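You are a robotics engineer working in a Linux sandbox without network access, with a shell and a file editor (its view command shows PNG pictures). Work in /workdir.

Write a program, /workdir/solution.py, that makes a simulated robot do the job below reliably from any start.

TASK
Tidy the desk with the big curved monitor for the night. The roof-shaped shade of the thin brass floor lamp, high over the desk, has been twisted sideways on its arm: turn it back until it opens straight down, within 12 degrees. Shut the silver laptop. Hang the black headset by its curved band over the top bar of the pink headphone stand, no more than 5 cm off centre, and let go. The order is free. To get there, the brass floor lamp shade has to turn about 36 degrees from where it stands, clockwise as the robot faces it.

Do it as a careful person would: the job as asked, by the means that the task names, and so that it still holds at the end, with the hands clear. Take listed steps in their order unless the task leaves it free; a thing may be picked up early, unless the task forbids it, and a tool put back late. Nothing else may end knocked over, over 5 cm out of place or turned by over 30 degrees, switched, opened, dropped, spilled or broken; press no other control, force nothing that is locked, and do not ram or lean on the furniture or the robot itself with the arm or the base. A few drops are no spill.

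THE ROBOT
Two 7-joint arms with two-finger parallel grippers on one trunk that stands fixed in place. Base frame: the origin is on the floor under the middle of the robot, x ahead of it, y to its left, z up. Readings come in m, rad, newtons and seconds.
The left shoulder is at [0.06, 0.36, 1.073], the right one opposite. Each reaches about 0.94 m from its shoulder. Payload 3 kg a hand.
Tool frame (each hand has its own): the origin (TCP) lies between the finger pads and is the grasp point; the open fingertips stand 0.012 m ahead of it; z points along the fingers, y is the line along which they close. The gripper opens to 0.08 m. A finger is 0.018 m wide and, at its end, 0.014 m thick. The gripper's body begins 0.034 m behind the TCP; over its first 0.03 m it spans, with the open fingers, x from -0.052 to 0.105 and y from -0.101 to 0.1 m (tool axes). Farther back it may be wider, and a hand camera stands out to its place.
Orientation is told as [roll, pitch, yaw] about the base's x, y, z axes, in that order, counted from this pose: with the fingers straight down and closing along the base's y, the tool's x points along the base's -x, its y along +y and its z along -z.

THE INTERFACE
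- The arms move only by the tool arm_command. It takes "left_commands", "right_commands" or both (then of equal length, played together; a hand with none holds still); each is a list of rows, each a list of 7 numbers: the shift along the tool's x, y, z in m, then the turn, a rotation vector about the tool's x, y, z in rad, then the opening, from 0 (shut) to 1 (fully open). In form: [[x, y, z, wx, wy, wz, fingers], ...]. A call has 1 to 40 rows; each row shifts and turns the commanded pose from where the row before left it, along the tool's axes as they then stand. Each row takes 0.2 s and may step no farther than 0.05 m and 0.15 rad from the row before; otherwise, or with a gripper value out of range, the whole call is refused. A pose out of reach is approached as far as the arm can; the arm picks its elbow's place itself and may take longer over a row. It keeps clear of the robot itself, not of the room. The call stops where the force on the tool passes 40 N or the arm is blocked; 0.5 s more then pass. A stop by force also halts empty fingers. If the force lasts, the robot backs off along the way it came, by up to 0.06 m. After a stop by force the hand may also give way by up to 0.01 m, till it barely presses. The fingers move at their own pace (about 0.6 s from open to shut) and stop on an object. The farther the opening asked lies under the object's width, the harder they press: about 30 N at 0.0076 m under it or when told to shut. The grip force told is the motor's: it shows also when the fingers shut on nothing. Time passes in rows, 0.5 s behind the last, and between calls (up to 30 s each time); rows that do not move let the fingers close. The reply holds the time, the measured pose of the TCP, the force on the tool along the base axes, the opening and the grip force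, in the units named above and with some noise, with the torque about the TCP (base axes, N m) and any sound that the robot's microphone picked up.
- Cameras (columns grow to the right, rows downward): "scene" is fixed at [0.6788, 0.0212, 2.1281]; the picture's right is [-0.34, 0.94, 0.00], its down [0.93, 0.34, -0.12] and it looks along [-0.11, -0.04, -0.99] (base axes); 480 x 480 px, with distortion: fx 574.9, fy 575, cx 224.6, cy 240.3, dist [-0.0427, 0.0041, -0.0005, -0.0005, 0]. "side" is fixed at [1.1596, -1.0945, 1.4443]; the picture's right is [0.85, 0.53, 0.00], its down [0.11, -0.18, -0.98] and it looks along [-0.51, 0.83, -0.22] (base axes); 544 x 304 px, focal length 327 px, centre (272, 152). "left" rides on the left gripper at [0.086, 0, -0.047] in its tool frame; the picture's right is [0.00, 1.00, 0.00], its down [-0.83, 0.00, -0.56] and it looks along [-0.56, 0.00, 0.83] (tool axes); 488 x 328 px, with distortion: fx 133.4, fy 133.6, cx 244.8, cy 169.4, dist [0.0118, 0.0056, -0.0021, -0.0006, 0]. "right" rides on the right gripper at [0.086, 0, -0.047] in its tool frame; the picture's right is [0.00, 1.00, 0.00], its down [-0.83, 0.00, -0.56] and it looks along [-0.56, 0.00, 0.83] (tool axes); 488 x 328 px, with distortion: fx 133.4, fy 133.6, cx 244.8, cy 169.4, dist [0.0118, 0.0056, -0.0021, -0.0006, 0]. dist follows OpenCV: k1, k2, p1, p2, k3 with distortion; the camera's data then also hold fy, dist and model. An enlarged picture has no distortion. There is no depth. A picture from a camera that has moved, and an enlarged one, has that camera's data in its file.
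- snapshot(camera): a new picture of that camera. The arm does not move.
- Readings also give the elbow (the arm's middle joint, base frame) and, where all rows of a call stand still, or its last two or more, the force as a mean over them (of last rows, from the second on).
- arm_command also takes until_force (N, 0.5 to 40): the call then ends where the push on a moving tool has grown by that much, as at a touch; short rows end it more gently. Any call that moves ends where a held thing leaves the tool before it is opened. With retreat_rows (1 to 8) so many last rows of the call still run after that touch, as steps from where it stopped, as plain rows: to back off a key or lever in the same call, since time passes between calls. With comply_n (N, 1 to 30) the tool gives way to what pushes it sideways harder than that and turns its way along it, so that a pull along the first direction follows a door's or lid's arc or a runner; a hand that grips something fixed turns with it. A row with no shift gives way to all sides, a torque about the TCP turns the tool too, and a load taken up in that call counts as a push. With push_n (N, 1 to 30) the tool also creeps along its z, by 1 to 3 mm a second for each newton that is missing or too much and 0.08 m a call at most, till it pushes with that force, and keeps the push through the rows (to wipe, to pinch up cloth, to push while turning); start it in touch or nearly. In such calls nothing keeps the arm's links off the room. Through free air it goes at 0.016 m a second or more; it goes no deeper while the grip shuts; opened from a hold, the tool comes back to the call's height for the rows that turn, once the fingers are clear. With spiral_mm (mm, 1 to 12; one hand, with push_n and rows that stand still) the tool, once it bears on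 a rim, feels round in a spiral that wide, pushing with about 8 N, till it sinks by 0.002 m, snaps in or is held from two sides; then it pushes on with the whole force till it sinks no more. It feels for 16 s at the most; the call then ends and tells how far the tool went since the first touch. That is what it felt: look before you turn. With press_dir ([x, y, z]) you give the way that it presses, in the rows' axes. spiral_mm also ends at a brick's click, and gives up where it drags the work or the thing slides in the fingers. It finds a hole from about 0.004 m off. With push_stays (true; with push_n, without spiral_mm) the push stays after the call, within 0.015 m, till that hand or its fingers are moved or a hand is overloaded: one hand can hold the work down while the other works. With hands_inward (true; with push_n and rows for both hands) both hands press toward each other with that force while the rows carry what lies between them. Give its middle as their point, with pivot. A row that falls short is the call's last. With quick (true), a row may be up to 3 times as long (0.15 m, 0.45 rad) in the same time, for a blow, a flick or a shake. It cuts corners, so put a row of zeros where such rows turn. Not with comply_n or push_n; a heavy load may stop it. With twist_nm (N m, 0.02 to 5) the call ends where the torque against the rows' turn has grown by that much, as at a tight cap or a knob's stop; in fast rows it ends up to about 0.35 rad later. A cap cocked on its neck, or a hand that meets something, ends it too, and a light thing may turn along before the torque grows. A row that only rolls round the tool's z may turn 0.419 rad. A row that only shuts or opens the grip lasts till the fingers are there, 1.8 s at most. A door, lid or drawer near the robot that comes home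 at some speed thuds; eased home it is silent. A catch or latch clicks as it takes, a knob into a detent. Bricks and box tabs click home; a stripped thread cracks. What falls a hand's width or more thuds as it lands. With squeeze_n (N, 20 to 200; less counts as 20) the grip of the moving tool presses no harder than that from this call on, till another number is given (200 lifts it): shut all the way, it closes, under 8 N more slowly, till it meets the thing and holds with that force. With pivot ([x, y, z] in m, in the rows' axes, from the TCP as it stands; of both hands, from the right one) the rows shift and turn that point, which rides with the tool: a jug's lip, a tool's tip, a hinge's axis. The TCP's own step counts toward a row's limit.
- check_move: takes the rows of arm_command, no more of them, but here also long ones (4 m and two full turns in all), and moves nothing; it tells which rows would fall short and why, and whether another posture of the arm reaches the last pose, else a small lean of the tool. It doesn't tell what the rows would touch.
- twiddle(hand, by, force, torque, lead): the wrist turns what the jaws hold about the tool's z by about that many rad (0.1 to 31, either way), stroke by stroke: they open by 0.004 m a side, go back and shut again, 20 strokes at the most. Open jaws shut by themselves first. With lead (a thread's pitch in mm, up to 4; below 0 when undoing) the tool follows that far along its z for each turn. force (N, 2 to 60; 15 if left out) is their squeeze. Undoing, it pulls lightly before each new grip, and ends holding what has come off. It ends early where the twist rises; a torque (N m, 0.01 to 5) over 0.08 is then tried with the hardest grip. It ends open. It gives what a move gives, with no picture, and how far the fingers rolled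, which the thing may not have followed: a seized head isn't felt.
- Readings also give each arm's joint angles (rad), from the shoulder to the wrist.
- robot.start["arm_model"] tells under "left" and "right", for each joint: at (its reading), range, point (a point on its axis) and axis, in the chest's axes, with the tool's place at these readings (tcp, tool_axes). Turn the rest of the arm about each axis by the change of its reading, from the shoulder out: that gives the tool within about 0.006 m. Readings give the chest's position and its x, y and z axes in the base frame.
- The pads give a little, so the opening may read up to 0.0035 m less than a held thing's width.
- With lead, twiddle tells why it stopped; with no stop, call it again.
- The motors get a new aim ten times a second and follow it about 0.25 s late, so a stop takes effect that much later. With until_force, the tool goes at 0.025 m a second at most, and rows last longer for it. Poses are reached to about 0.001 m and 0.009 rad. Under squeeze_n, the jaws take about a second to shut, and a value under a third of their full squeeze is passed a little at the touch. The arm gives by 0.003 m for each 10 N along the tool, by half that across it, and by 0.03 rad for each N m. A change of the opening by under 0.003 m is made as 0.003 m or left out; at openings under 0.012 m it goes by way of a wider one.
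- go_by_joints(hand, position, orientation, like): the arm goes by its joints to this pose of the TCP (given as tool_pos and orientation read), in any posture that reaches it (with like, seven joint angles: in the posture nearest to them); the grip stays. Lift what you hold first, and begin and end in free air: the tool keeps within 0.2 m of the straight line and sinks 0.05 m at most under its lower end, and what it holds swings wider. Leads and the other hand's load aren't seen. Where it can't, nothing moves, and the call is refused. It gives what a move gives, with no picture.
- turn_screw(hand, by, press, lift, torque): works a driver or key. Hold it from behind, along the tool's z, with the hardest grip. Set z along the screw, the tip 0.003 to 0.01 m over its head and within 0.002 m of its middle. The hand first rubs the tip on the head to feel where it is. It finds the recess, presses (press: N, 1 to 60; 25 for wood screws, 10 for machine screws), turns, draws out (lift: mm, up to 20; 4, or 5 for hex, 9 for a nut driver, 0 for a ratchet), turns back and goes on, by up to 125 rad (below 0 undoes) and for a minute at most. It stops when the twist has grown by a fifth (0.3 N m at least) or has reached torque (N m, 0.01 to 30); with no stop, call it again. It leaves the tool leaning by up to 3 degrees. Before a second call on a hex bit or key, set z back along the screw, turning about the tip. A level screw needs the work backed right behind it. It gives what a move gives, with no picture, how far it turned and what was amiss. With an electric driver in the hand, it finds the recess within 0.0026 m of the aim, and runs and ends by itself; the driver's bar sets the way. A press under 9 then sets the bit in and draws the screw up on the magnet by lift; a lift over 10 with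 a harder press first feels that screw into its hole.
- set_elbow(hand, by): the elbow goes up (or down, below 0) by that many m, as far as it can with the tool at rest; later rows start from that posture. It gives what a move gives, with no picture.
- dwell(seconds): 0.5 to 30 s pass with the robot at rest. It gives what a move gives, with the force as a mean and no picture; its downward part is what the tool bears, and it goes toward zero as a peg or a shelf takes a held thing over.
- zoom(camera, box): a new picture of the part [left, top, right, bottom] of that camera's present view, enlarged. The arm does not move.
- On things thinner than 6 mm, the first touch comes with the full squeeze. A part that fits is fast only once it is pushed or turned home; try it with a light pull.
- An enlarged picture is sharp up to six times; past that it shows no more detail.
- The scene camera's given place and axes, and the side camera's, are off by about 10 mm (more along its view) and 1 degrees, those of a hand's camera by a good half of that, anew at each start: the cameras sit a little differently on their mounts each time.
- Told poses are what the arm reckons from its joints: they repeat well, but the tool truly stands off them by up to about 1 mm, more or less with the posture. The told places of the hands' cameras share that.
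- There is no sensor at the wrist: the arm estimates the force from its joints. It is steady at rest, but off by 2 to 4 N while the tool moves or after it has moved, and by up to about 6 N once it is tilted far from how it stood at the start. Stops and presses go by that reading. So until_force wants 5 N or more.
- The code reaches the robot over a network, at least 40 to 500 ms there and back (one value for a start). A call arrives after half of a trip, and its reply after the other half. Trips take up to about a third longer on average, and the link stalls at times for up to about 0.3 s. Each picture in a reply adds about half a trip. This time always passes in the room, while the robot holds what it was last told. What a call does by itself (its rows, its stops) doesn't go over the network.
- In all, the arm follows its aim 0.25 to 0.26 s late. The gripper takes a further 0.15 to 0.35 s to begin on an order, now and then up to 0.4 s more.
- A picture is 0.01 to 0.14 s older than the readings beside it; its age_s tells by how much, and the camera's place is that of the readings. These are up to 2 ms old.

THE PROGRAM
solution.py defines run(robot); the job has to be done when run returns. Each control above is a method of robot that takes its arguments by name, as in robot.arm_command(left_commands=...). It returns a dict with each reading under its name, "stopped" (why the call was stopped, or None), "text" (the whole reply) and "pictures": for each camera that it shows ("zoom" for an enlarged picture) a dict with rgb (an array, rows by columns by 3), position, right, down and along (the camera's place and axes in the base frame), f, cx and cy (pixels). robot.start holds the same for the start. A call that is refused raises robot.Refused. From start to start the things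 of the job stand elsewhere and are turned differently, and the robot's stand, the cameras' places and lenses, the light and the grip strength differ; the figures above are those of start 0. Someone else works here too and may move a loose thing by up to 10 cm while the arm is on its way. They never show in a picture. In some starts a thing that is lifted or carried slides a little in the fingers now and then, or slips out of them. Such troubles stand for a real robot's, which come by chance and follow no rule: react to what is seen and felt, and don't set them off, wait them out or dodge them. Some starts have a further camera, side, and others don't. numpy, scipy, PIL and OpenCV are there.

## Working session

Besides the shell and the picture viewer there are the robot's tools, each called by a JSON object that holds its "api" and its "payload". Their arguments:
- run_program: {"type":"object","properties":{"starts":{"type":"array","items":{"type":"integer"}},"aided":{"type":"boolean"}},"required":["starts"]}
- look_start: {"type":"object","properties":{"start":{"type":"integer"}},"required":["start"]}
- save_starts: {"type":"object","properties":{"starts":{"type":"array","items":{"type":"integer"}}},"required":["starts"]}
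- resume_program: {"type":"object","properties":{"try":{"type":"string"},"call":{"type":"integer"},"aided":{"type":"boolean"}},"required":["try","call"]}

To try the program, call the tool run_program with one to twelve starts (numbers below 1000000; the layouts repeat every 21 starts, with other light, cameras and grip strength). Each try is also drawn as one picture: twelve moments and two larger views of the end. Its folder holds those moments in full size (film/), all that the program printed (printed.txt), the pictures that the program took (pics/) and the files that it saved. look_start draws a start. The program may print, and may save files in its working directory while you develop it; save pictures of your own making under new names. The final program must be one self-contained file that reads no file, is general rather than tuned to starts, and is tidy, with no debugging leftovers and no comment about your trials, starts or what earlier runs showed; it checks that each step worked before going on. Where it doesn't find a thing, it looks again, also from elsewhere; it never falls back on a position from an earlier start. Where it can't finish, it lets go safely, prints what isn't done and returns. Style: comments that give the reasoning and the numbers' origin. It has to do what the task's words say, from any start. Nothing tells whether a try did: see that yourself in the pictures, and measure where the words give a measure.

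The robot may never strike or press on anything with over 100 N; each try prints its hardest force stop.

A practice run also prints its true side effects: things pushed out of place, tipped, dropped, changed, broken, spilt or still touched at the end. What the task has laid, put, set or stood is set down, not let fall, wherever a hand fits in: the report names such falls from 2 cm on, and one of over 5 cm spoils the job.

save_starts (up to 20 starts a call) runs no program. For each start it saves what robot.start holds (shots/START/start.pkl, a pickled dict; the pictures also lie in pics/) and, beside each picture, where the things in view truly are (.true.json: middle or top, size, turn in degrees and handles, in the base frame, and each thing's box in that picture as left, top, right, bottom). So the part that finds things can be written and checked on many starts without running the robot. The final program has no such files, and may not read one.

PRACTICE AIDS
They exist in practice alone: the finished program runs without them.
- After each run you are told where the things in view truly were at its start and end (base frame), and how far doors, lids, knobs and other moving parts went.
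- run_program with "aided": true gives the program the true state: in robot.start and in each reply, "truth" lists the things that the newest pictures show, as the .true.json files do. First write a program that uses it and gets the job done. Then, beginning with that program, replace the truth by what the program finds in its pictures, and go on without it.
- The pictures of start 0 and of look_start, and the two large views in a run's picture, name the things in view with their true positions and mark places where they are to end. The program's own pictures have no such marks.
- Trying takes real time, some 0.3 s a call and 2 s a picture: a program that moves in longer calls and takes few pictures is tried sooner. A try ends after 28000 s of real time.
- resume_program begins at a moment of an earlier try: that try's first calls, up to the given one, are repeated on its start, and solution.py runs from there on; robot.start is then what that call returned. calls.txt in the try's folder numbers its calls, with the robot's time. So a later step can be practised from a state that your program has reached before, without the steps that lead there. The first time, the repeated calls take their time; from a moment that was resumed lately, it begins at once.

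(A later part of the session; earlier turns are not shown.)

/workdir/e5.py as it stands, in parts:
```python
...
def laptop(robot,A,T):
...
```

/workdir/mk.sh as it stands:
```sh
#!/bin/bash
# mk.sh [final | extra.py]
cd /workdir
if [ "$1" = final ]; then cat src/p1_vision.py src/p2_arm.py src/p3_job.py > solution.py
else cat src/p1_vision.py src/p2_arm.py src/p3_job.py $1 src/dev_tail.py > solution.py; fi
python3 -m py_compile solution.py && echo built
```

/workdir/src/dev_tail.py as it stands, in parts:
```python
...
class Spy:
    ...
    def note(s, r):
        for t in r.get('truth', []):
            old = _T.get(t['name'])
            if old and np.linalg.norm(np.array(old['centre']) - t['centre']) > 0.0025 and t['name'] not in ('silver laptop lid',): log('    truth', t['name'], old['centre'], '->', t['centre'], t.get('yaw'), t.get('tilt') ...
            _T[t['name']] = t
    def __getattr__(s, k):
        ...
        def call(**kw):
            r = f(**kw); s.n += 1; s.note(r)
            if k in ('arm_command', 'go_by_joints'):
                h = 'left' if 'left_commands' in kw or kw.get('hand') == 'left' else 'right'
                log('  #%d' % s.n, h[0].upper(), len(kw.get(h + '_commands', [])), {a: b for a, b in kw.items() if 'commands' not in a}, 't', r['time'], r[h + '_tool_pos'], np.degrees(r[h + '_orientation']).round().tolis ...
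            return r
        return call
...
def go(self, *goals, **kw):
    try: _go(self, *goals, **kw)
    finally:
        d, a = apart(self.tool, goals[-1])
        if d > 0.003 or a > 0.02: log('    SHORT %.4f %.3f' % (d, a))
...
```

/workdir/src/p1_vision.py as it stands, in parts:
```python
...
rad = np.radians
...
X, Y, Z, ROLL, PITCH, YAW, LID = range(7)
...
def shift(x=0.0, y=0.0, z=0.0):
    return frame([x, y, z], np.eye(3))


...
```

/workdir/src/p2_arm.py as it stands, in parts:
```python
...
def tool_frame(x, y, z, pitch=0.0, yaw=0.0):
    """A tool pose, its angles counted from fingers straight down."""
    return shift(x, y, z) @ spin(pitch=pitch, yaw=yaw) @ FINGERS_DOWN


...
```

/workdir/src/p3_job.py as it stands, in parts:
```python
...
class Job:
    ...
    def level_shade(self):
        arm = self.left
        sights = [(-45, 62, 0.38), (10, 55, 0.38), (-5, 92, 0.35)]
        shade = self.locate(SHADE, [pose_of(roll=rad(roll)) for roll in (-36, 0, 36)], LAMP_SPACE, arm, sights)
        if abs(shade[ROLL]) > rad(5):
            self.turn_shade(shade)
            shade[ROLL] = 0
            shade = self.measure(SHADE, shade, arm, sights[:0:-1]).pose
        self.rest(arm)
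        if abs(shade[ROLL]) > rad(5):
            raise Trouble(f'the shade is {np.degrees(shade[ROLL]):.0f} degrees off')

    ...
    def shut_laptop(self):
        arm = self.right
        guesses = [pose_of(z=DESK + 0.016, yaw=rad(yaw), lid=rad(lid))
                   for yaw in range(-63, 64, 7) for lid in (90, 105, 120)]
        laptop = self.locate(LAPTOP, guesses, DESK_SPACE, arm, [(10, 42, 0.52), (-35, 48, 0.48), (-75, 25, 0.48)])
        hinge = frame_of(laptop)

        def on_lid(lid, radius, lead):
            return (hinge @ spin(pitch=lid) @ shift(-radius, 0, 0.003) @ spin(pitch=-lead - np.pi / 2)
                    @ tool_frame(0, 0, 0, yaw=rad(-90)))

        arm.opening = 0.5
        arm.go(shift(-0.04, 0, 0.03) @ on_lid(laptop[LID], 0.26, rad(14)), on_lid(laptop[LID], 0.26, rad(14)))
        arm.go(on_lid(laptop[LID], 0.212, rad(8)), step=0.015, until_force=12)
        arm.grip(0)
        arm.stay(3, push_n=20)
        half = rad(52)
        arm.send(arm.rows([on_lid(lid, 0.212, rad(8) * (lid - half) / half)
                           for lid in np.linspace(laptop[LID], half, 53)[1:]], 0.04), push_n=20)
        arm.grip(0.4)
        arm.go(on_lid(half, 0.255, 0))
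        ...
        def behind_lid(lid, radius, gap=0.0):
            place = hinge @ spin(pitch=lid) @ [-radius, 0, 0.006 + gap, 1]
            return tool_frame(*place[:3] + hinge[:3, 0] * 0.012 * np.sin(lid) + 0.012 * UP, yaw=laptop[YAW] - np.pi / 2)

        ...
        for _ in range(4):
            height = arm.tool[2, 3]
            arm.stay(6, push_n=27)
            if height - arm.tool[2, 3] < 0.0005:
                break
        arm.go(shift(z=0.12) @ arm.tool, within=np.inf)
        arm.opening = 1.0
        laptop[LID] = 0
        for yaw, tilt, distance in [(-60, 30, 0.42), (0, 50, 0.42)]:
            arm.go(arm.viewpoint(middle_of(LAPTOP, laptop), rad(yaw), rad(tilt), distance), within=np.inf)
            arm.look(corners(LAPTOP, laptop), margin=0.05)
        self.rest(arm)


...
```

```bash
cd /workdir; cut -c1-260 runs/008_start3/log.txt
```

```text
  #1 R 8 {} t 2.2 [0.3005, -0.4193, 1.3498] [0.0, -45.0, -0.0] F [0.4, -0.6, 1.6] gap 0.08 q [0.4, -1.4, -0.2, 2.5, -0.4, 1.3, 0.2]  
  #2 L 6 {} t 4.0 [0.3005, 0.2194, 1.3499] [0.0, -45.0, 0.0] F [-0.1, -0.7, 0.3] gap 0.08 q [0.6, -1.2, 0.1, 2.5, -0.4, 1.2, 0.7]  
SEARCH lamp shade [3, 4] [0.67 0.53] err [11.2, 6.6, -9.5, 0.2, -0.1, -0.1, 0.0]  1.8s
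  #5 R 6 {} t 7.7 [0.2996, -0.4201, 1.3511] [0.0, -0.0, 0.0] F [0.1, -0.8, -0.2] gap 0.08 q [0.4, -0.9, -0.3, 2.0, -0.2, 2.0, 0.1]  
  #6 L 7 {} t 10.4 [0.4816, 0.1305, 1.4897] [-0.0, -38.0, -45.0] F [0.2, -1.0, 0.2] gap 0.08 q [1.1, -0.5, -0.4, 1.6, -0.1, 1.3, -0.2]  
  #8 L 7 {} t 12.7 [0.4448, -0.0524, 1.5129] [-1.0, -32.0, 4.0] F [-1.5, -0.4, -1.1] gap 0.08 q [1.0, 0.3, -0.1, 0.5, -0.5, 1.9, 0.8]  ['left hand out of reach, approached as far as the arm can: row 7 (row 7: the arm is stretched; short by 0.025 m and 0.105 ra
    SHORT 0.0247 0.116
  #10 L 5 {} t 15.6 [0.3781, -0.0162, 1.3462] [-0.0, -68.0, -5.0] F [0.1, 0.7, 0.0] gap 0.08 q [0.9, -0.5, 0.2, 2.2, -1.1, 0.9, 1.5]  
FIT lamp shade [7, 9, 11] [0.54 0.95 0.93] err [0.0, -0.6, -4.2, -0.5, -0.0, -0.3, 0.0]  moved [-11.1, -7.2, 5.3, -0.8, 0.1, -0.2, 0.0] mounts [2.1, -1.9, -8.8, 6.6, -4.8, -11.5, 0.0, 0.0, 0.0, 0.0, 0.0, 0.0]
  #12 L 4 {} t 17.1 [0.4164, -0.0064, 1.2861] [91.0, -78.0, -92.0] F [-2.3, 1.5, 0.8] gap 0.0401 q [0.7, -0.5, 0.3, 2.4, -1.7, 1.0, 1.8]  
  #13 L 7 {'until_force': 12} t 21.8 [0.5185, -0.0077, 1.287] [90.0, -78.0, -90.0] F [-2.8, -1.0, -0.4] gap 0.0401 q [0.6, -0.3, 0.2, 2.2, -1.9, 0.9, 1.9]  
  #14 L 1 {} t 23.1 [0.5183, -0.0076, 1.2869] [90.0, -78.0, -90.0] F [-3.2, 0.3, 0.3] gap 0.0021 q [0.6, -0.3, 0.2, 2.2, -1.9, 0.9, 1.9]  
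    truth brass floor lamp shade [0.61, -0.034, 1.32] -> [0.61, -0.042, 1.322] None None
  #15 L 12 {} t 26.1 [0.5184, -0.0017, 1.311] [90.0, -43.0, -90.0] F [-2.4, 2.7, 0.5] gap 0.0021 q [0.6, -0.3, 0.2, 2.2, -1.8, 0.8, 1.2]  
  #16 L 1 {} t 27.2 [0.5181, -0.003, 1.3094] [90.0, -42.0, -90.0] F [-1.9, 0.2, -0.3] gap 0.0239 q [0.6, -0.3, 0.2, 2.2, -1.8, 0.8, 1.2]  
  #17 L 6 {} t 29.0 [0.409, -0.002, 1.3096] [90.0, -42.0, -90.0] F [-1.2, -0.2, 0.3] gap 0.0239 q [0.7, -0.5, 0.3, 2.4, -1.6, 0.9, 1.1]  
  #18 L 7 {} t 31.0 [0.3656, -0.0164, 1.3628] [-0.0, -68.0, -5.0] F [-1.8, -0.8, -0.8] gap 0.08 q [0.8, -0.6, 0.2, 2.2, -1.0, 0.9, 1.4]  
  #20 L 5 {} t 33.3 [0.4216, -0.0708, 1.5134] [-1.0, -35.0, 9.0] F [0.3, -0.5, -1.6] gap 0.08 q [1.0, 0.4, 0.3, 0.5, -0.8, 2.0, 0.9]  ['left hand out of reach, approached as far as the arm can: row 5 (row 5: the arm is stretched; short by 0.023 m and 0.087 rad
    SHORT 0.0231 0.082
FIT lamp shade [19, 21] [0.94 0.57] err [-0.7, -2.1, -3.4, -0.3, -0.1, -0.1, 0.0]  moved [-0.7, -1.5, 0.8, -1.1, -0.1, 0.3, 0.0] mounts [1.2, -0.4, -8.5, 7.3, -1.9, -11.1, 0.0, 0.0, 0.0, 0.0, 0.0, 0.0]
  #22 L 9 {} t 36.1 [0.3, 0.2202, 1.3491] [-0.0, -0.0, 0.0] F [0.5, -0.8, -1.0] gap 0.08 q [0.7, -0.7, -0.1, 2.0, -0.1, 1.9, 0.6]  
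  #23 R 1 {} t 36.9 [0.2995, -0.4201, 1.3494] [-0.0, 1.0, -0.0] F [-0.9, -1.2, -0.3] gap 0.08 q [0.4, -0.9, -0.3, 2.0, -0.2, 2.0, 0.1]  
  #24 L 1 {} t 37.6 [0.3001, 0.22, 1.3507] [0.0, 0.0, 0.0] F [0.6, -1.2, -1.5] gap 0.08 q [0.7, -0.7, -0.1, 2.0, -0.1, 1.9, 0.6]  
SEARCH headphone stand [25, 26] [0.55 0.69] err [-6.7, -1.1, 1.1, 0.1, 0.2, 9.9, 0.0]  2.5s
  #27 R 1 {} t 41.0 [0.3004, -0.4202, 1.3504] [-0.0, -0.0, 0.0] F [-0.7, 0.3, -0.4] gap 0.08 q [0.4, -0.9, -0.3, 2.0, -0.2, 2.0, 0.1]  
  #28 L 9 {} t 43.4 [0.3285, 0.0549, 1.0769] [0.0, -11.0, 35.0] F [-0.3, -0.6, 1.1] gap 0.08 q [0.6, -0.5, 0.3, 2.5, -0.1, 1.1, 1.5]  
  #30 L 5 {} t 45.1 [0.3619, 0.119, 1.0938] [-0.0, -0.0, -0.0] F [0.5, -0.6, -0.1] gap 0.08 q [0.7, -0.5, 0.0, 2.5, 0.0, 1.1, 0.7]  
    truth sticky note pad [0.4, 0.23, 0.724] -> [0.6, 0.3, 0.726] 170.0 0
  #32 L 9 {} t 47.6 [0.3854, 0.2146, 1.0613] [0.0, -11.0, -70.0] F [-0.3, -0.5, 0.6] gap 0.08 q [0.8, -0.7, -0.4, 2.8, -0.2, 0.9, -0.7]  
    truth sticky note pad [0.6, 0.3, 0.726] -> [0.4, 0.23, 0.724] -175.0 0
    truth sticky note pad [0.4, 0.23, 0.724] -> [0.6, 0.3, 0.726] 170.0 0
FIT headphone stand [29, 31, 33] [0.6  0.71 0.83] err [1.1, -1.0, -0.6, -0.1, 0.4, 0.6, 0.0]  moved [7.9, 0.1, -1.6, -0.1, 0.2, -9.4, 0.0] mounts [-0.4, 2.2, -7.8, 6.0, 4.7, -12.9, 0.0, 0.0, 0.0, 0.0, 0.0, 0.0]
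    truth sticky note pad [0.6, 0.3, 0.726] -> [0.4, 0.23, 0.724] -175.0 0
    truth sticky note pad [0.4, 0.23, 0.724] -> [0.6, 0.3, 0.726] 170.0 0
  #34 R 1 {} t 48.5 [0.3005, -0.4204, 1.3491] [0.0, 0.0, -0.0] F [0.6, -0.6, 0.3] gap 0.08 q [0.4, -0.9, -0.3, 2.0, -0.2, 2.0, 0.1]  
  #35 L 9 {} t 50.9 [0.2998, 0.2199, 1.35] [0.0, -0.0, 0.0] F [0.6, -1.3, 0.3] gap 0.08 q [0.5, -0.7, 0.0, 2.0, 0.0, 1.9, 0.5]  
SEARCH headset [36, 37] [0.68 1.  ] err [2.0, -2.2, -4.5, 1.1, -0.0, 0.5, 0.0] ('tilt', 0) 6.2s
  #38 R 1 {} t 58.0 [0.2994, -0.4196, 1.3502] [-0.0, -0.0, 0.0] F [0.6, -1.0, -0.6] gap 0.08 q [0.4, -0.9, -0.3, 2.0, -0.2, 2.0, 0.1]  
  #39 L 10 {} t 60.5 [0.3036, -0.0564, 1.116] [-0.0, 10.0, 0.0] F [-0.4, 0.5, -1.0] gap 0.08 q [0.6, -0.2, 0.4, 2.1, 0.2, 1.3, 0.9]  
  #41 L 9 {} t 63.0 [0.3016, -0.0012, 1.1099] [-0.0, 2.0, -70.0] F [1.0, -1.1, 0.5] gap 0.08 q [0.7, -0.4, 0.3, 2.3, 0.1, 1.2, -0.3]  
FIT headset [40, 42] [0.98 0.91] err [0.6, -0.7, -1.6, -0.0, 0.0, 0.2, 0.0] ('tilt', 0) moved [-2.3, 1.6, 2.9, -1.1, 0.1, -0.3, 0.0] mounts [-0.0, 2.3, -7.4, 5.7, 5.8, -12.9, 0.0, 0.0, 0.0, 0.0, 0.0, 0.0]
    truth sticky note pad [0.6, 0.3, 0.726] -> [0.4, 0.23, 0.724] -175.0 0
  #43 L 4 {} t 64.7 [0.3146, -0.0831, 0.9799] [0.0, 0.0, -95.0] F [0.4, 0.4, -0.4] gap 0.0481 q [0.7, 0.0, 0.3, 2.3, -0.0, 0.8, -0.6]  
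FIT headset [44] [0.88] err [-0.6, -0.4, -1.5, 0.0, -0.0, 0.2, 0.0] ('tilt', 0) moved [-1.1, 0.3, 0.1, 0.0, -0.0, -0.0, 0.0]
  #45 L 5 {} t 66.3 [0.3152, -0.0828, 0.8906] [0.0, 0.0, -95.0] F [-0.1, 0.0, -0.3] gap 0.0481 q [0.7, 0.2, 0.3, 2.4, -0.1, 0.6, -0.5]  
FIT headset [46] [0.77] err [-0.1, -0.7, -1.7, 0.0, 0.0, 0.3, 0.0] ('tilt', 0) moved [0.4, -0.3, -0.1, 0.0, 0.0, 0.1, 0.0]
  #47 L 1 {} t 68.3 [0.3152, -0.0829, 0.89] [0.0, 0.0, -95.0] F [-0.5, 0.9, 0.0] gap 0.0158 q [0.7, 0.2, 0.3, 2.4, -0.1, 0.6, -0.5]  
    truth headset [0.318, -0.054, 0.813] -> [0.317, -0.054, 0.845] 175.0 0
  #48 L 4 {} t 69.7 [0.315, -0.0821, 0.9228] [0.0, -0.0, -95.0] F [1.0, -0.4, -2.9] gap 0.0158 q [0.7, 0.1, 0.3, 2.4, -0.1, 0.7, -0.6]  
FIT headset [49] [0.86] err [0.2, 0.4, -2.0, -0.0, -0.6, 0.9, 0.0] ('tilt', 0) moved [0.4, 0.3, -1.0, -0.1, -0.4, 0.6, 0.0]
    truth headset [0.317, -0.054, 0.845] -> [0.441, -0.021, 0.846] -90.0 0
    truth sticky note pad [0.4, 0.23, 0.724] -> [0.6, 0.3, 0.726] 170.0 0
  #50 L 21 {} t 74.7 [0.4702, -0.0211, 0.9234] [0.0, 0.0, 0.0] F [0.2, 0.0, -3.8] gap 0.0158 q [0.7, 0.2, 0.1, 2.2, -0.0, 0.7, 0.8]  
    truth sticky note pad [0.6, 0.3, 0.726] -> [0.4, 0.23, 0.724] -175.0 0
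    truth sticky note pad [0.4, 0.23, 0.724] -> [0.6, 0.3, 0.726] 170.0 0
  #51 R 10 {} t 77.3 [0.3302, -0.2542, 1.0828] [0.0, -36.0, 72.0] F [-1.5, -0.5, -0.4] gap 0.08 q [0.8, -1.4, -0.8, 3.0, -0.4, 1.0, -0.7]  
    truth sticky note pad [0.6, 0.3, 0.726] -> [0.4, 0.23, 0.724] -175.0 0
    truth sticky note pad [0.4, 0.23, 0.724] -> [0.6, 0.3, 0.726] 170.0 0
    truth sticky note pad [0.6, 0.3, 0.726] -> [0.4, 0.23, 0.724] -175.0 0
    truth sticky note pad [0.4, 0.23, 0.724] -> [0.6, 0.3, 0.726] 170.0 0
FIT headset [52, 53] [0.91 0.9 ] err [-0.6, -1.5, -1.9, -0.3, -0.5, -0.0, 0.0] ('tilt', 0) moved [-0.4, -1.5, 0.2, -0.2, -0.3, -0.5, 0.0]
    truth sticky note pad [0.6, 0.3, 0.726] -> [0.4, 0.23, 0.724] -175.0 0
    truth sticky note pad [0.4, 0.23, 0.724] -> [0.6, 0.3, 0.726] 170.0 0
    truth sticky note pad [0.6, 0.3, 0.726] -> [0.4, 0.23, 0.724] -175.0 0
    truth sticky note pad [0.4, 0.23, 0.724] -> [0.6, 0.3, 0.726] 170.0 0
FIT headphone stand [54, 55] [0.87 0.79] err [-0.6, -0.9, -0.3, 0.3, 0.2, 1.2, 0.0]  moved [-1.8, 0.1, 0.3, 0.4, -0.2, 0.6, 0.0]
    truth headset [0.441, -0.021, 0.846] -> [0.437, 0.121, 0.848] -89.0 1
    truth sticky note pad [0.6, 0.3, 0.726] -> [0.4, 0.23, 0.724] -175.0 0
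    truth sticky note pad [0.4, 0.23, 0.724] -> [0.6, 0.3, 0.726] 170.0 0
    truth sticky note pad [0.6, 0.3, 0.726] -> [0.69, 0.33, 0.726] -160.0 0
  #56 L 8 {} t 79.9 [0.4668, 0.1206, 0.9245] [0.0, 1.0, 1.0] F [0.6, -1.6, -2.9] gap 0.0158 q [0.5, 0.0, -0.0, 2.5, 0.0, 0.7, 0.5]  
    truth sticky note pad [0.69, 0.33, 0.726] -> [0.4, 0.23, 0.724] -175.0 0
    truth sticky note pad [0.4, 0.23, 0.724] -> [0.6, 0.3, 0.726] 170.0 0
    truth sticky note pad [0.6, 0.3, 0.726] -> [0.69, 0.33, 0.726] -160.0 0
    truth round marker [0.601, 0.459, 0.729] -> [0.67, 0.414, 0.729] -170.0 0
    truth round marker [0.67, 0.414, 0.729] -> [0.601, 0.459, 0.729] -105.0 0
    truth sticky note pad [0.69, 0.33, 0.726] -> [0.4, 0.23, 0.724] -175.0 0
    truth sticky note pad [0.4, 0.23, 0.724] -> [0.6, 0.3, 0.726] 170.0 0
    truth sticky note pad [0.6, 0.3, 0.726] -> [0.69, 0.33, 0.726] -160.0 0
    truth round marker [0.601, 0.459, 0.729] -> [0.67, 0.414, 0.729] -170.0 0
    truth round marker [0.67, 0.414, 0.729] -> [0.601, 0.459, 0.729] -105.0 0
FIT headset [57, 58] [0.88 0.91] err [-1.0, -1.5, -2.5, 0.0, 0.4, 0.5, 0.0] ('tilt', 1) moved [0.0, 0.7, -0.1, 0.0, 0.1, 0.1, 0.0]
    truth headset [0.437, 0.121, 0.848] -> [0.438, 0.12, 0.837] -89.0 0
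    truth sticky note pad [0.69, 0.33, 0.726] -> [0.4, 0.23, 0.724] -175.0 0
    truth sticky note pad [0.4, 0.23, 0.724] -> [0.6, 0.3, 0.726] 170.0 0
    truth sticky note pad [0.6, 0.3, 0.726] -> [0.69, 0.33, 0.726] -160.0 0
    truth round marker [0.601, 0.459, 0.729] -> [0.67, 0.414, 0.729] -170.0 0
    truth round marker [0.67, 0.414, 0.729] -> [0.601, 0.459, 0.729] -105.0 0
  #59 L 2 {} t 81.1 [0.4672, 0.1201, 0.9145] [0.0, 1.0, 1.0] F [-0.3, 0.4, -1.3] gap 0.0158 q [0.5, 0.0, -0.0, 2.5, 0.0, 0.6, 0.5]  
    truth headset [0.438, 0.12, 0.837] -> [0.438, 0.12, 0.828] -89.0 1
    truth sticky note pad [0.69, 0.33, 0.726] -> [0.4, 0.23, 0.724] -175.0 0
    truth sticky note pad [0.4, 0.23, 0.724] -> [0.6, 0.3, 0.726] 170.0 0
    truth sticky note pad [0.6, 0.3, 0.726] -> [0.69, 0.33, 0.726] -160.0 0
    truth round marker [0.601, 0.459, 0.729] -> [0.67, 0.414, 0.729] -170.0 0
    truth round marker [0.67, 0.414, 0.729] -> [0.601, 0.459, 0.729] -105.0 0
  #60 L 8 {'until_force': 6} t 83.3 [0.4668, 0.1202, 0.905] [1.0, 1.0, 1.0] F [0.6, 0.0, -3.0] gap 0.0158 q [0.5, 0.1, -0.0, 2.5, -0.0, 0.6, 0.6] stopped in row 8 (left hand): the force on the tool changed by as much as was asked; the commanded pose now lies o
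    truth sticky note pad [0.69, 0.33, 0.726] -> [0.4, 0.23, 0.724] -175.0 0
    truth sticky note pad [0.4, 0.23, 0.724] -> [0.6, 0.3, 0.726] 170.0 0
    truth sticky note pad [0.6, 0.3, 0.726] -> [0.69, 0.33, 0.726] -160.0 0
    truth round marker [0.601, 0.459, 0.729] -> [0.67, 0.414, 0.729] -170.0 0
    truth round marker [0.67, 0.414, 0.729] -> [0.601, 0.459, 0.729] -105.0 0
  #61 L 1 {} t 84.8 [0.4667, 0.1203, 0.905] [1.0, 0.0, 1.0] F [0.3, 0.3, -1.2] gap 0.0238 q [0.5, 0.1, -0.0, 2.5, -0.0, 0.6, 0.6]  
    truth sticky note pad [0.69, 0.33, 0.726] -> [0.4, 0.23, 0.724] -175.0 0
    truth sticky note pad [0.4, 0.23, 0.724] -> [0.6, 0.3, 0.726] 170.0 0
    truth sticky note pad [0.6, 0.3, 0.726] -> [0.69, 0.33, 0.726] -160.0 0
    truth round marker [0.601, 0.459, 0.729] -> [0.67, 0.414, 0.729] -170.0 0
    truth round marker [0.67, 0.414, 0.729] -> [0.601, 0.459, 0.729] -105.0 0
  #62 L 1 {} t 85.9 [0.4667, 0.1203, 0.9051] [1.0, 0.0, 1.0] F [0.4, 0.3, -1.1] gap 0.0636 q [0.5, 0.1, -0.0, 2.5, -0.0, 0.6, 0.6]  
    truth sticky note pad [0.69, 0.33, 0.726] -> [0.4, 0.23, 0.724] -175.0 0
    truth sticky note pad [0.4, 0.23, 0.724] -> [0.6, 0.3, 0.726] 170.0 0
    truth sticky note pad [0.6, 0.3, 0.726] -> [0.69, 0.33, 0.726] -160.0 0
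    truth round marker [0.601, 0.459, 0.729] -> [0.67, 0.414, 0.729] -170.0 0
  #63 L 5 {} t 87.5 [0.467, 0.1208, 0.995] [1.0, 0.0, 1.0] F [-0.8, -0.7, -1.1] gap 0.0636 q [0.5, -0.1, 0.0, 2.4, -0.0, 0.9, 0.6]  
    truth sticky note pad [0.69, 0.33, 0.726] -> [0.4, 0.23, 0.724] -175.0 0
    truth sticky note pad [0.4, 0.23, 0.724] -> [0.6, 0.3, 0.726] 170.0 0
    truth sticky note pad [0.6, 0.3, 0.726] -> [0.69, 0.33, 0.726] -160.0 0
    truth sticky note pad [0.69, 0.33, 0.726] -> [0.4, 0.23, 0.724] -175.0 0
    truth sticky note pad [0.4, 0.23, 0.724] -> [0.6, 0.3, 0.726] 170.0 0
    truth sticky note pad [0.6, 0.3, 0.726] -> [0.69, 0.33, 0.726] -160.0 0
FIT headset [64, 65] [0.84 0.99] err [-0.3, -0.9, -1.2, 0.3, 0.1, 0.1, 0.0] ('tilt', 0) moved [0.7, -0.4, 1.1, 0.1, 0.3, 0.2, 0.0]
    truth sticky note pad [0.69, 0.33, 0.726] -> [0.4, 0.23, 0.724] -175.0 0
    truth sticky note pad [0.4, 0.23, 0.724] -> [0.6, 0.3, 0.726] 170.0 0
    truth sticky note pad [0.6, 0.3, 0.726] -> [0.69, 0.33, 0.726] -160.0 0
  #66 R 10 {} t 90.3 [0.2988, -0.4196, 1.3499] [0.0, -0.0, 0.0] F [-0.1, -1.0, -1.3] gap 0.08 q [0.4, -0.9, -0.3, 2.0, -0.2, 2.0, 0.1]  
  #67 L 11 {} t 93.1 [0.3014, 0.2196, 1.3498] [-0.0, 0.0, 0.0] F [0.1, -0.8, -0.1] gap 0.0636 q [0.5, -0.7, 0.0, 2.0, 0.0, 1.9, 0.5]  
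  #68 R 1 {} t 93.8 [0.3003, -0.4204, 1.3498] [0.0, 1.0, 0.0] F [-1.5, 0.0, -0.8] gap 0.08 q [0.4, -0.9, -0.3, 2.0, -0.2, 2.0, 0.1]  
  #69 L 1 {} t 94.6 [0.3003, 0.2203, 1.3498] [0.0, 0.0, -0.0] F [-1.3, -0.8, -0.8] gap 0.0636 q [0.5, -0.7, 0.0, 2.0, 0.0, 1.9, 0.5]  
SEARCH laptop [70, 71] [0.74 0.98] err [8.5, -1.5, -3.1, 0.0, 0.0, 0.8, -0.5]  18.5s
  #72 L 1 {} t 114.0 [0.2994, 0.2196, 1.3508] [0.0, -0.0, -0.0] F [-0.1, -0.9, -0.8] gap 0.0636 q [0.5, -0.7, 0.0, 2.0, 0.0, 1.9, 0.5]  
  #73 R 5 {} t 115.7 [0.3813, -0.3589, 1.2033] [-0.0, -18.0, 10.0] F [1.1, -0.6, -0.7] gap 0.08 q [0.5, -1.0, -0.3, 2.6, -0.3, 1.2, 0.1]  
  #75 R 6 {} t 117.6 [0.417, -0.1651, 1.1476] [0.0, -24.0, -35.0] F [-0.2, -1.4, 1.4] gap 0.08 q [0.3, -0.6, 0.3, 2.5, -0.3, 1.1, 1.3]  
  #77 R 6 {} t 119.5 [0.5997, -0.2017, 1.2249] [0.0, -1.0, -75.0] F [0.2, -0.7, -0.8] gap 0.08 q [0.1, 0.0, 0.2, 1.7, -0.0, 1.5, 1.6]  
FIT laptop [74, 76, 78] [0.8  0.78 0.77] err [1.9, 1.1, -1.6, -0.0, 0.0, 0.6, -0.6]  moved [-6.6, 2.5, 1.5, -0.0, 0.0, -0.2, -0.2] mounts [-0.0, 2.3, -7.4, 5.7, 5.8, -12.9, -2.1, 1.5, -5.7, -1.0, 8.3, 5.1]
  #79 R 9 {} t 122.0 [0.7172, -0.3575, 0.9874] [1.0, 0.0, -118.0] F [-0.3, 0.0, 0.0] gap 0.0401 q [-0.0, 0.4, 0.0, 1.7, -0.0, 1.0, 2.1]  
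  #80 R 4 {'until_force': 12} t 124.5 [0.7071, -0.351, 0.9392] [-5.0, -0.0, -118.0] F [-0.1, -0.8, 0.3] gap 0.0401 q [-0.0, 0.5, 0.0, 1.7, 0.0, 1.0, 2.0]  
  #81 R 1 {} t 125.9 [0.7072, -0.351, 0.9393] [-6.0, -0.0, -118.0] F [0.9, 0.4, 1.0] gap 0.0072 q [-0.0, 0.5, 0.0, 1.7, 0.0, 1.0, 2.0]  
  #82 R 3 {'push_n': 20} t 127.1 [0.7072, -0.351, 0.9393] [-6.0, -0.0, -118.0] F [-2.7, -1.1, 19.0] gap 0.0074 q [-0.0, 0.5, 0.0, 1.7, 0.0, 1.0, 2.0]  
  #83 R 40 {'push_n': 20} t 135.6 [0.5786, -0.2829, 0.9233] [28.0, 1.0, -118.0] F [-2.0, 1.5, 22.0] gap 0.0051 q [1.6, 0.4, -1.3, 2.5, 0.4, 0.1, 2.1]  
  #84 R 12 {'push_n': 20} t 138.6 [0.545, -0.2649, 0.8988] [39.0, 1.0, -117.0] F [-2.4, 1.8, 22.6] gap 0.0049 q [1.6, 0.6, -1.2, 2.7, 0.6, -0.1, 2.1]  
  #85 R 1 {} t 140.6 [0.5449, -0.2649, 0.8988] [39.0, 1.0, -117.0] F [1.0, -1.7, 0.8] gap 0.0319 q [1.6, 0.6, -1.2, 2.7, 0.6, -0.1, 2.1]  
  #86 R 2 {} t 141.6 [0.5241, -0.2577, 0.9298] [37.0, -0.0, -117.0] F [2.0, -1.7, 1.5] gap 0.0319 q [1.9, 0.6, -1.4, 2.7, 0.8, 0.0, 2.0]  
    SHORT 0.0077 0.018
  #87 R 7 {} t 143.5 [0.5721, -0.2807, 0.9208] [0.0, -0.0, -117.0] F [0.7, -0.5, -0.3] gap 0.0 q [1.5, 0.5, -1.3, 2.3, 0.7, 0.8, 1.7]  
  #88 R 17 {} t 147.5 [0.4914, -0.2381, 0.768] [-1.0, 0.0, -117.0] F [-5.8, 0.0, 9.9] gap 0.0 q [1.3, 0.7, -0.9, 2.4, 1.1, 0.5, 1.5]  
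    SHORT 0.0031 0.011
  #89 R 6 {'push_n': 27} t 149.2 [0.4912, -0.2378, 0.7539] [-0.0, 0.0, -117.0] F [-7.9, 3.6, 22.6] gap 0.0 q [1.3, 0.7, -0.8, 2.4, 1.2, 0.5, 1.5]  
  #90 R 6 {'push_n': 27} t 151.0 [0.4912, -0.2378, 0.7539] [-0.0, 0.0, -117.0] F [-8.6, 3.2, 28.0] gap 0.0 q [1.3, 0.7, -0.8, 2.4, 1.2, 0.5, 1.5]  
  #91 R 3 {} t 152.2 [0.4922, -0.2382, 0.8644] [-0.0, 0.0, -118.0] F [-0.2, -0.2, -2.0] gap 0.0 q [1.6, 0.5, -1.3, 2.5, 0.8, 0.6, 1.8]  
    SHORT 0.0096 0.003
  #92 R 8 {} t 154.4 [0.4984, -0.1706, 1.06] [0.0, -6.0, -60.0] F [0.3, -1.0, -0.3] gap 0.0798 q [2.4, 0.5, -2.0, 2.3, 0.4, 1.1, 1.2]  
  #94 R 8 {} t 157.2 [0.3525, -0.2629, 1.0042] [1.0, -24.0, -6.0] F [0.1, -1.5, 0.1] gap 0.0798 q [2.6, 1.7, -2.0, 3.0, 1.3, 1.4, -0.3]  ['right hand out of reach, approached as far as the arm can: row 8 (row 8: joint 2, 4 at its end (1 is at the shoulder); sh
    SHORT 0.0219 0.114
  #96 R 10 {} t 159.8 [0.2987, -0.42, 1.3505] [0.0, -0.0, -0.0] F [0.1, -0.9, -2.2] gap 0.0798 q [2.1, 0.9, -2.8, 2.0, 0.3, 2.0, -0.7]  
```

```bash
cd /workdir; python3 - <<'E'
import re
s=open('src/p3_job.py').read()
s=s.replace("@ tool_frame(0, 0, 0, yaw=rad(-90)))","@ tool_frame(0, 0, 0, yaw=rad(90)))")
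s=s.replace("yaw=laptop[YAW] - np.pi / 2)","yaw=laptop[YAW] + np.pi / 2)")
s=s.replace("[(10, 42, 0.52), (-35, 48, 0.48), (-75, 25, 0.48)]","[(-60, 28, 0.48), (-20, 48, 0.48), (25, 32, 0.46)]")
s=s.replace("arm.go(shift(-0.04, 0, 0.03) @ on_lid(","arm.go(shift(-0.06, 0, 0.06) @ on_lid(")
s=s.replace("[(-60, 30, 0.42), (0, 50, 0.42)]","[(40, 30, 0.42), (-20, 35, 0.42)]")
s=s.replace("sights = [(-45, 62, 0.38), (10, 55, 0.38), (-5, 92, 0.35)]","sights = [(-50, 65, 0.36), (12, 70, 0.36), (-8, 95, 0.34)]")
open('src/p3_job.py','w').write(s)
s=open('src/dev_tail.py').read()
s=s.replace("t['name'] not in ('silver laptop lid',)","t['name'] in ('headset','headphone stand','silver laptop','desk calendar')")
s=s.replace("np.round(r[h + '_joint angles'], 1).tolist(), r['stopped'] or '',","np.round(r[h + '_joint angles'], 1).tolist(), 'E', np.round(r[h + '_elbow'], 2).tolist(), (r['stopped'] or '')[:90],")
s=s.replace("[l for l in r['text'].split('\\n') if","[l[:150] for l in r['text'].split('\\n') if")
open('src/dev_tail.py','w').write(s)
E
./mk.sh
```

```text
built
```

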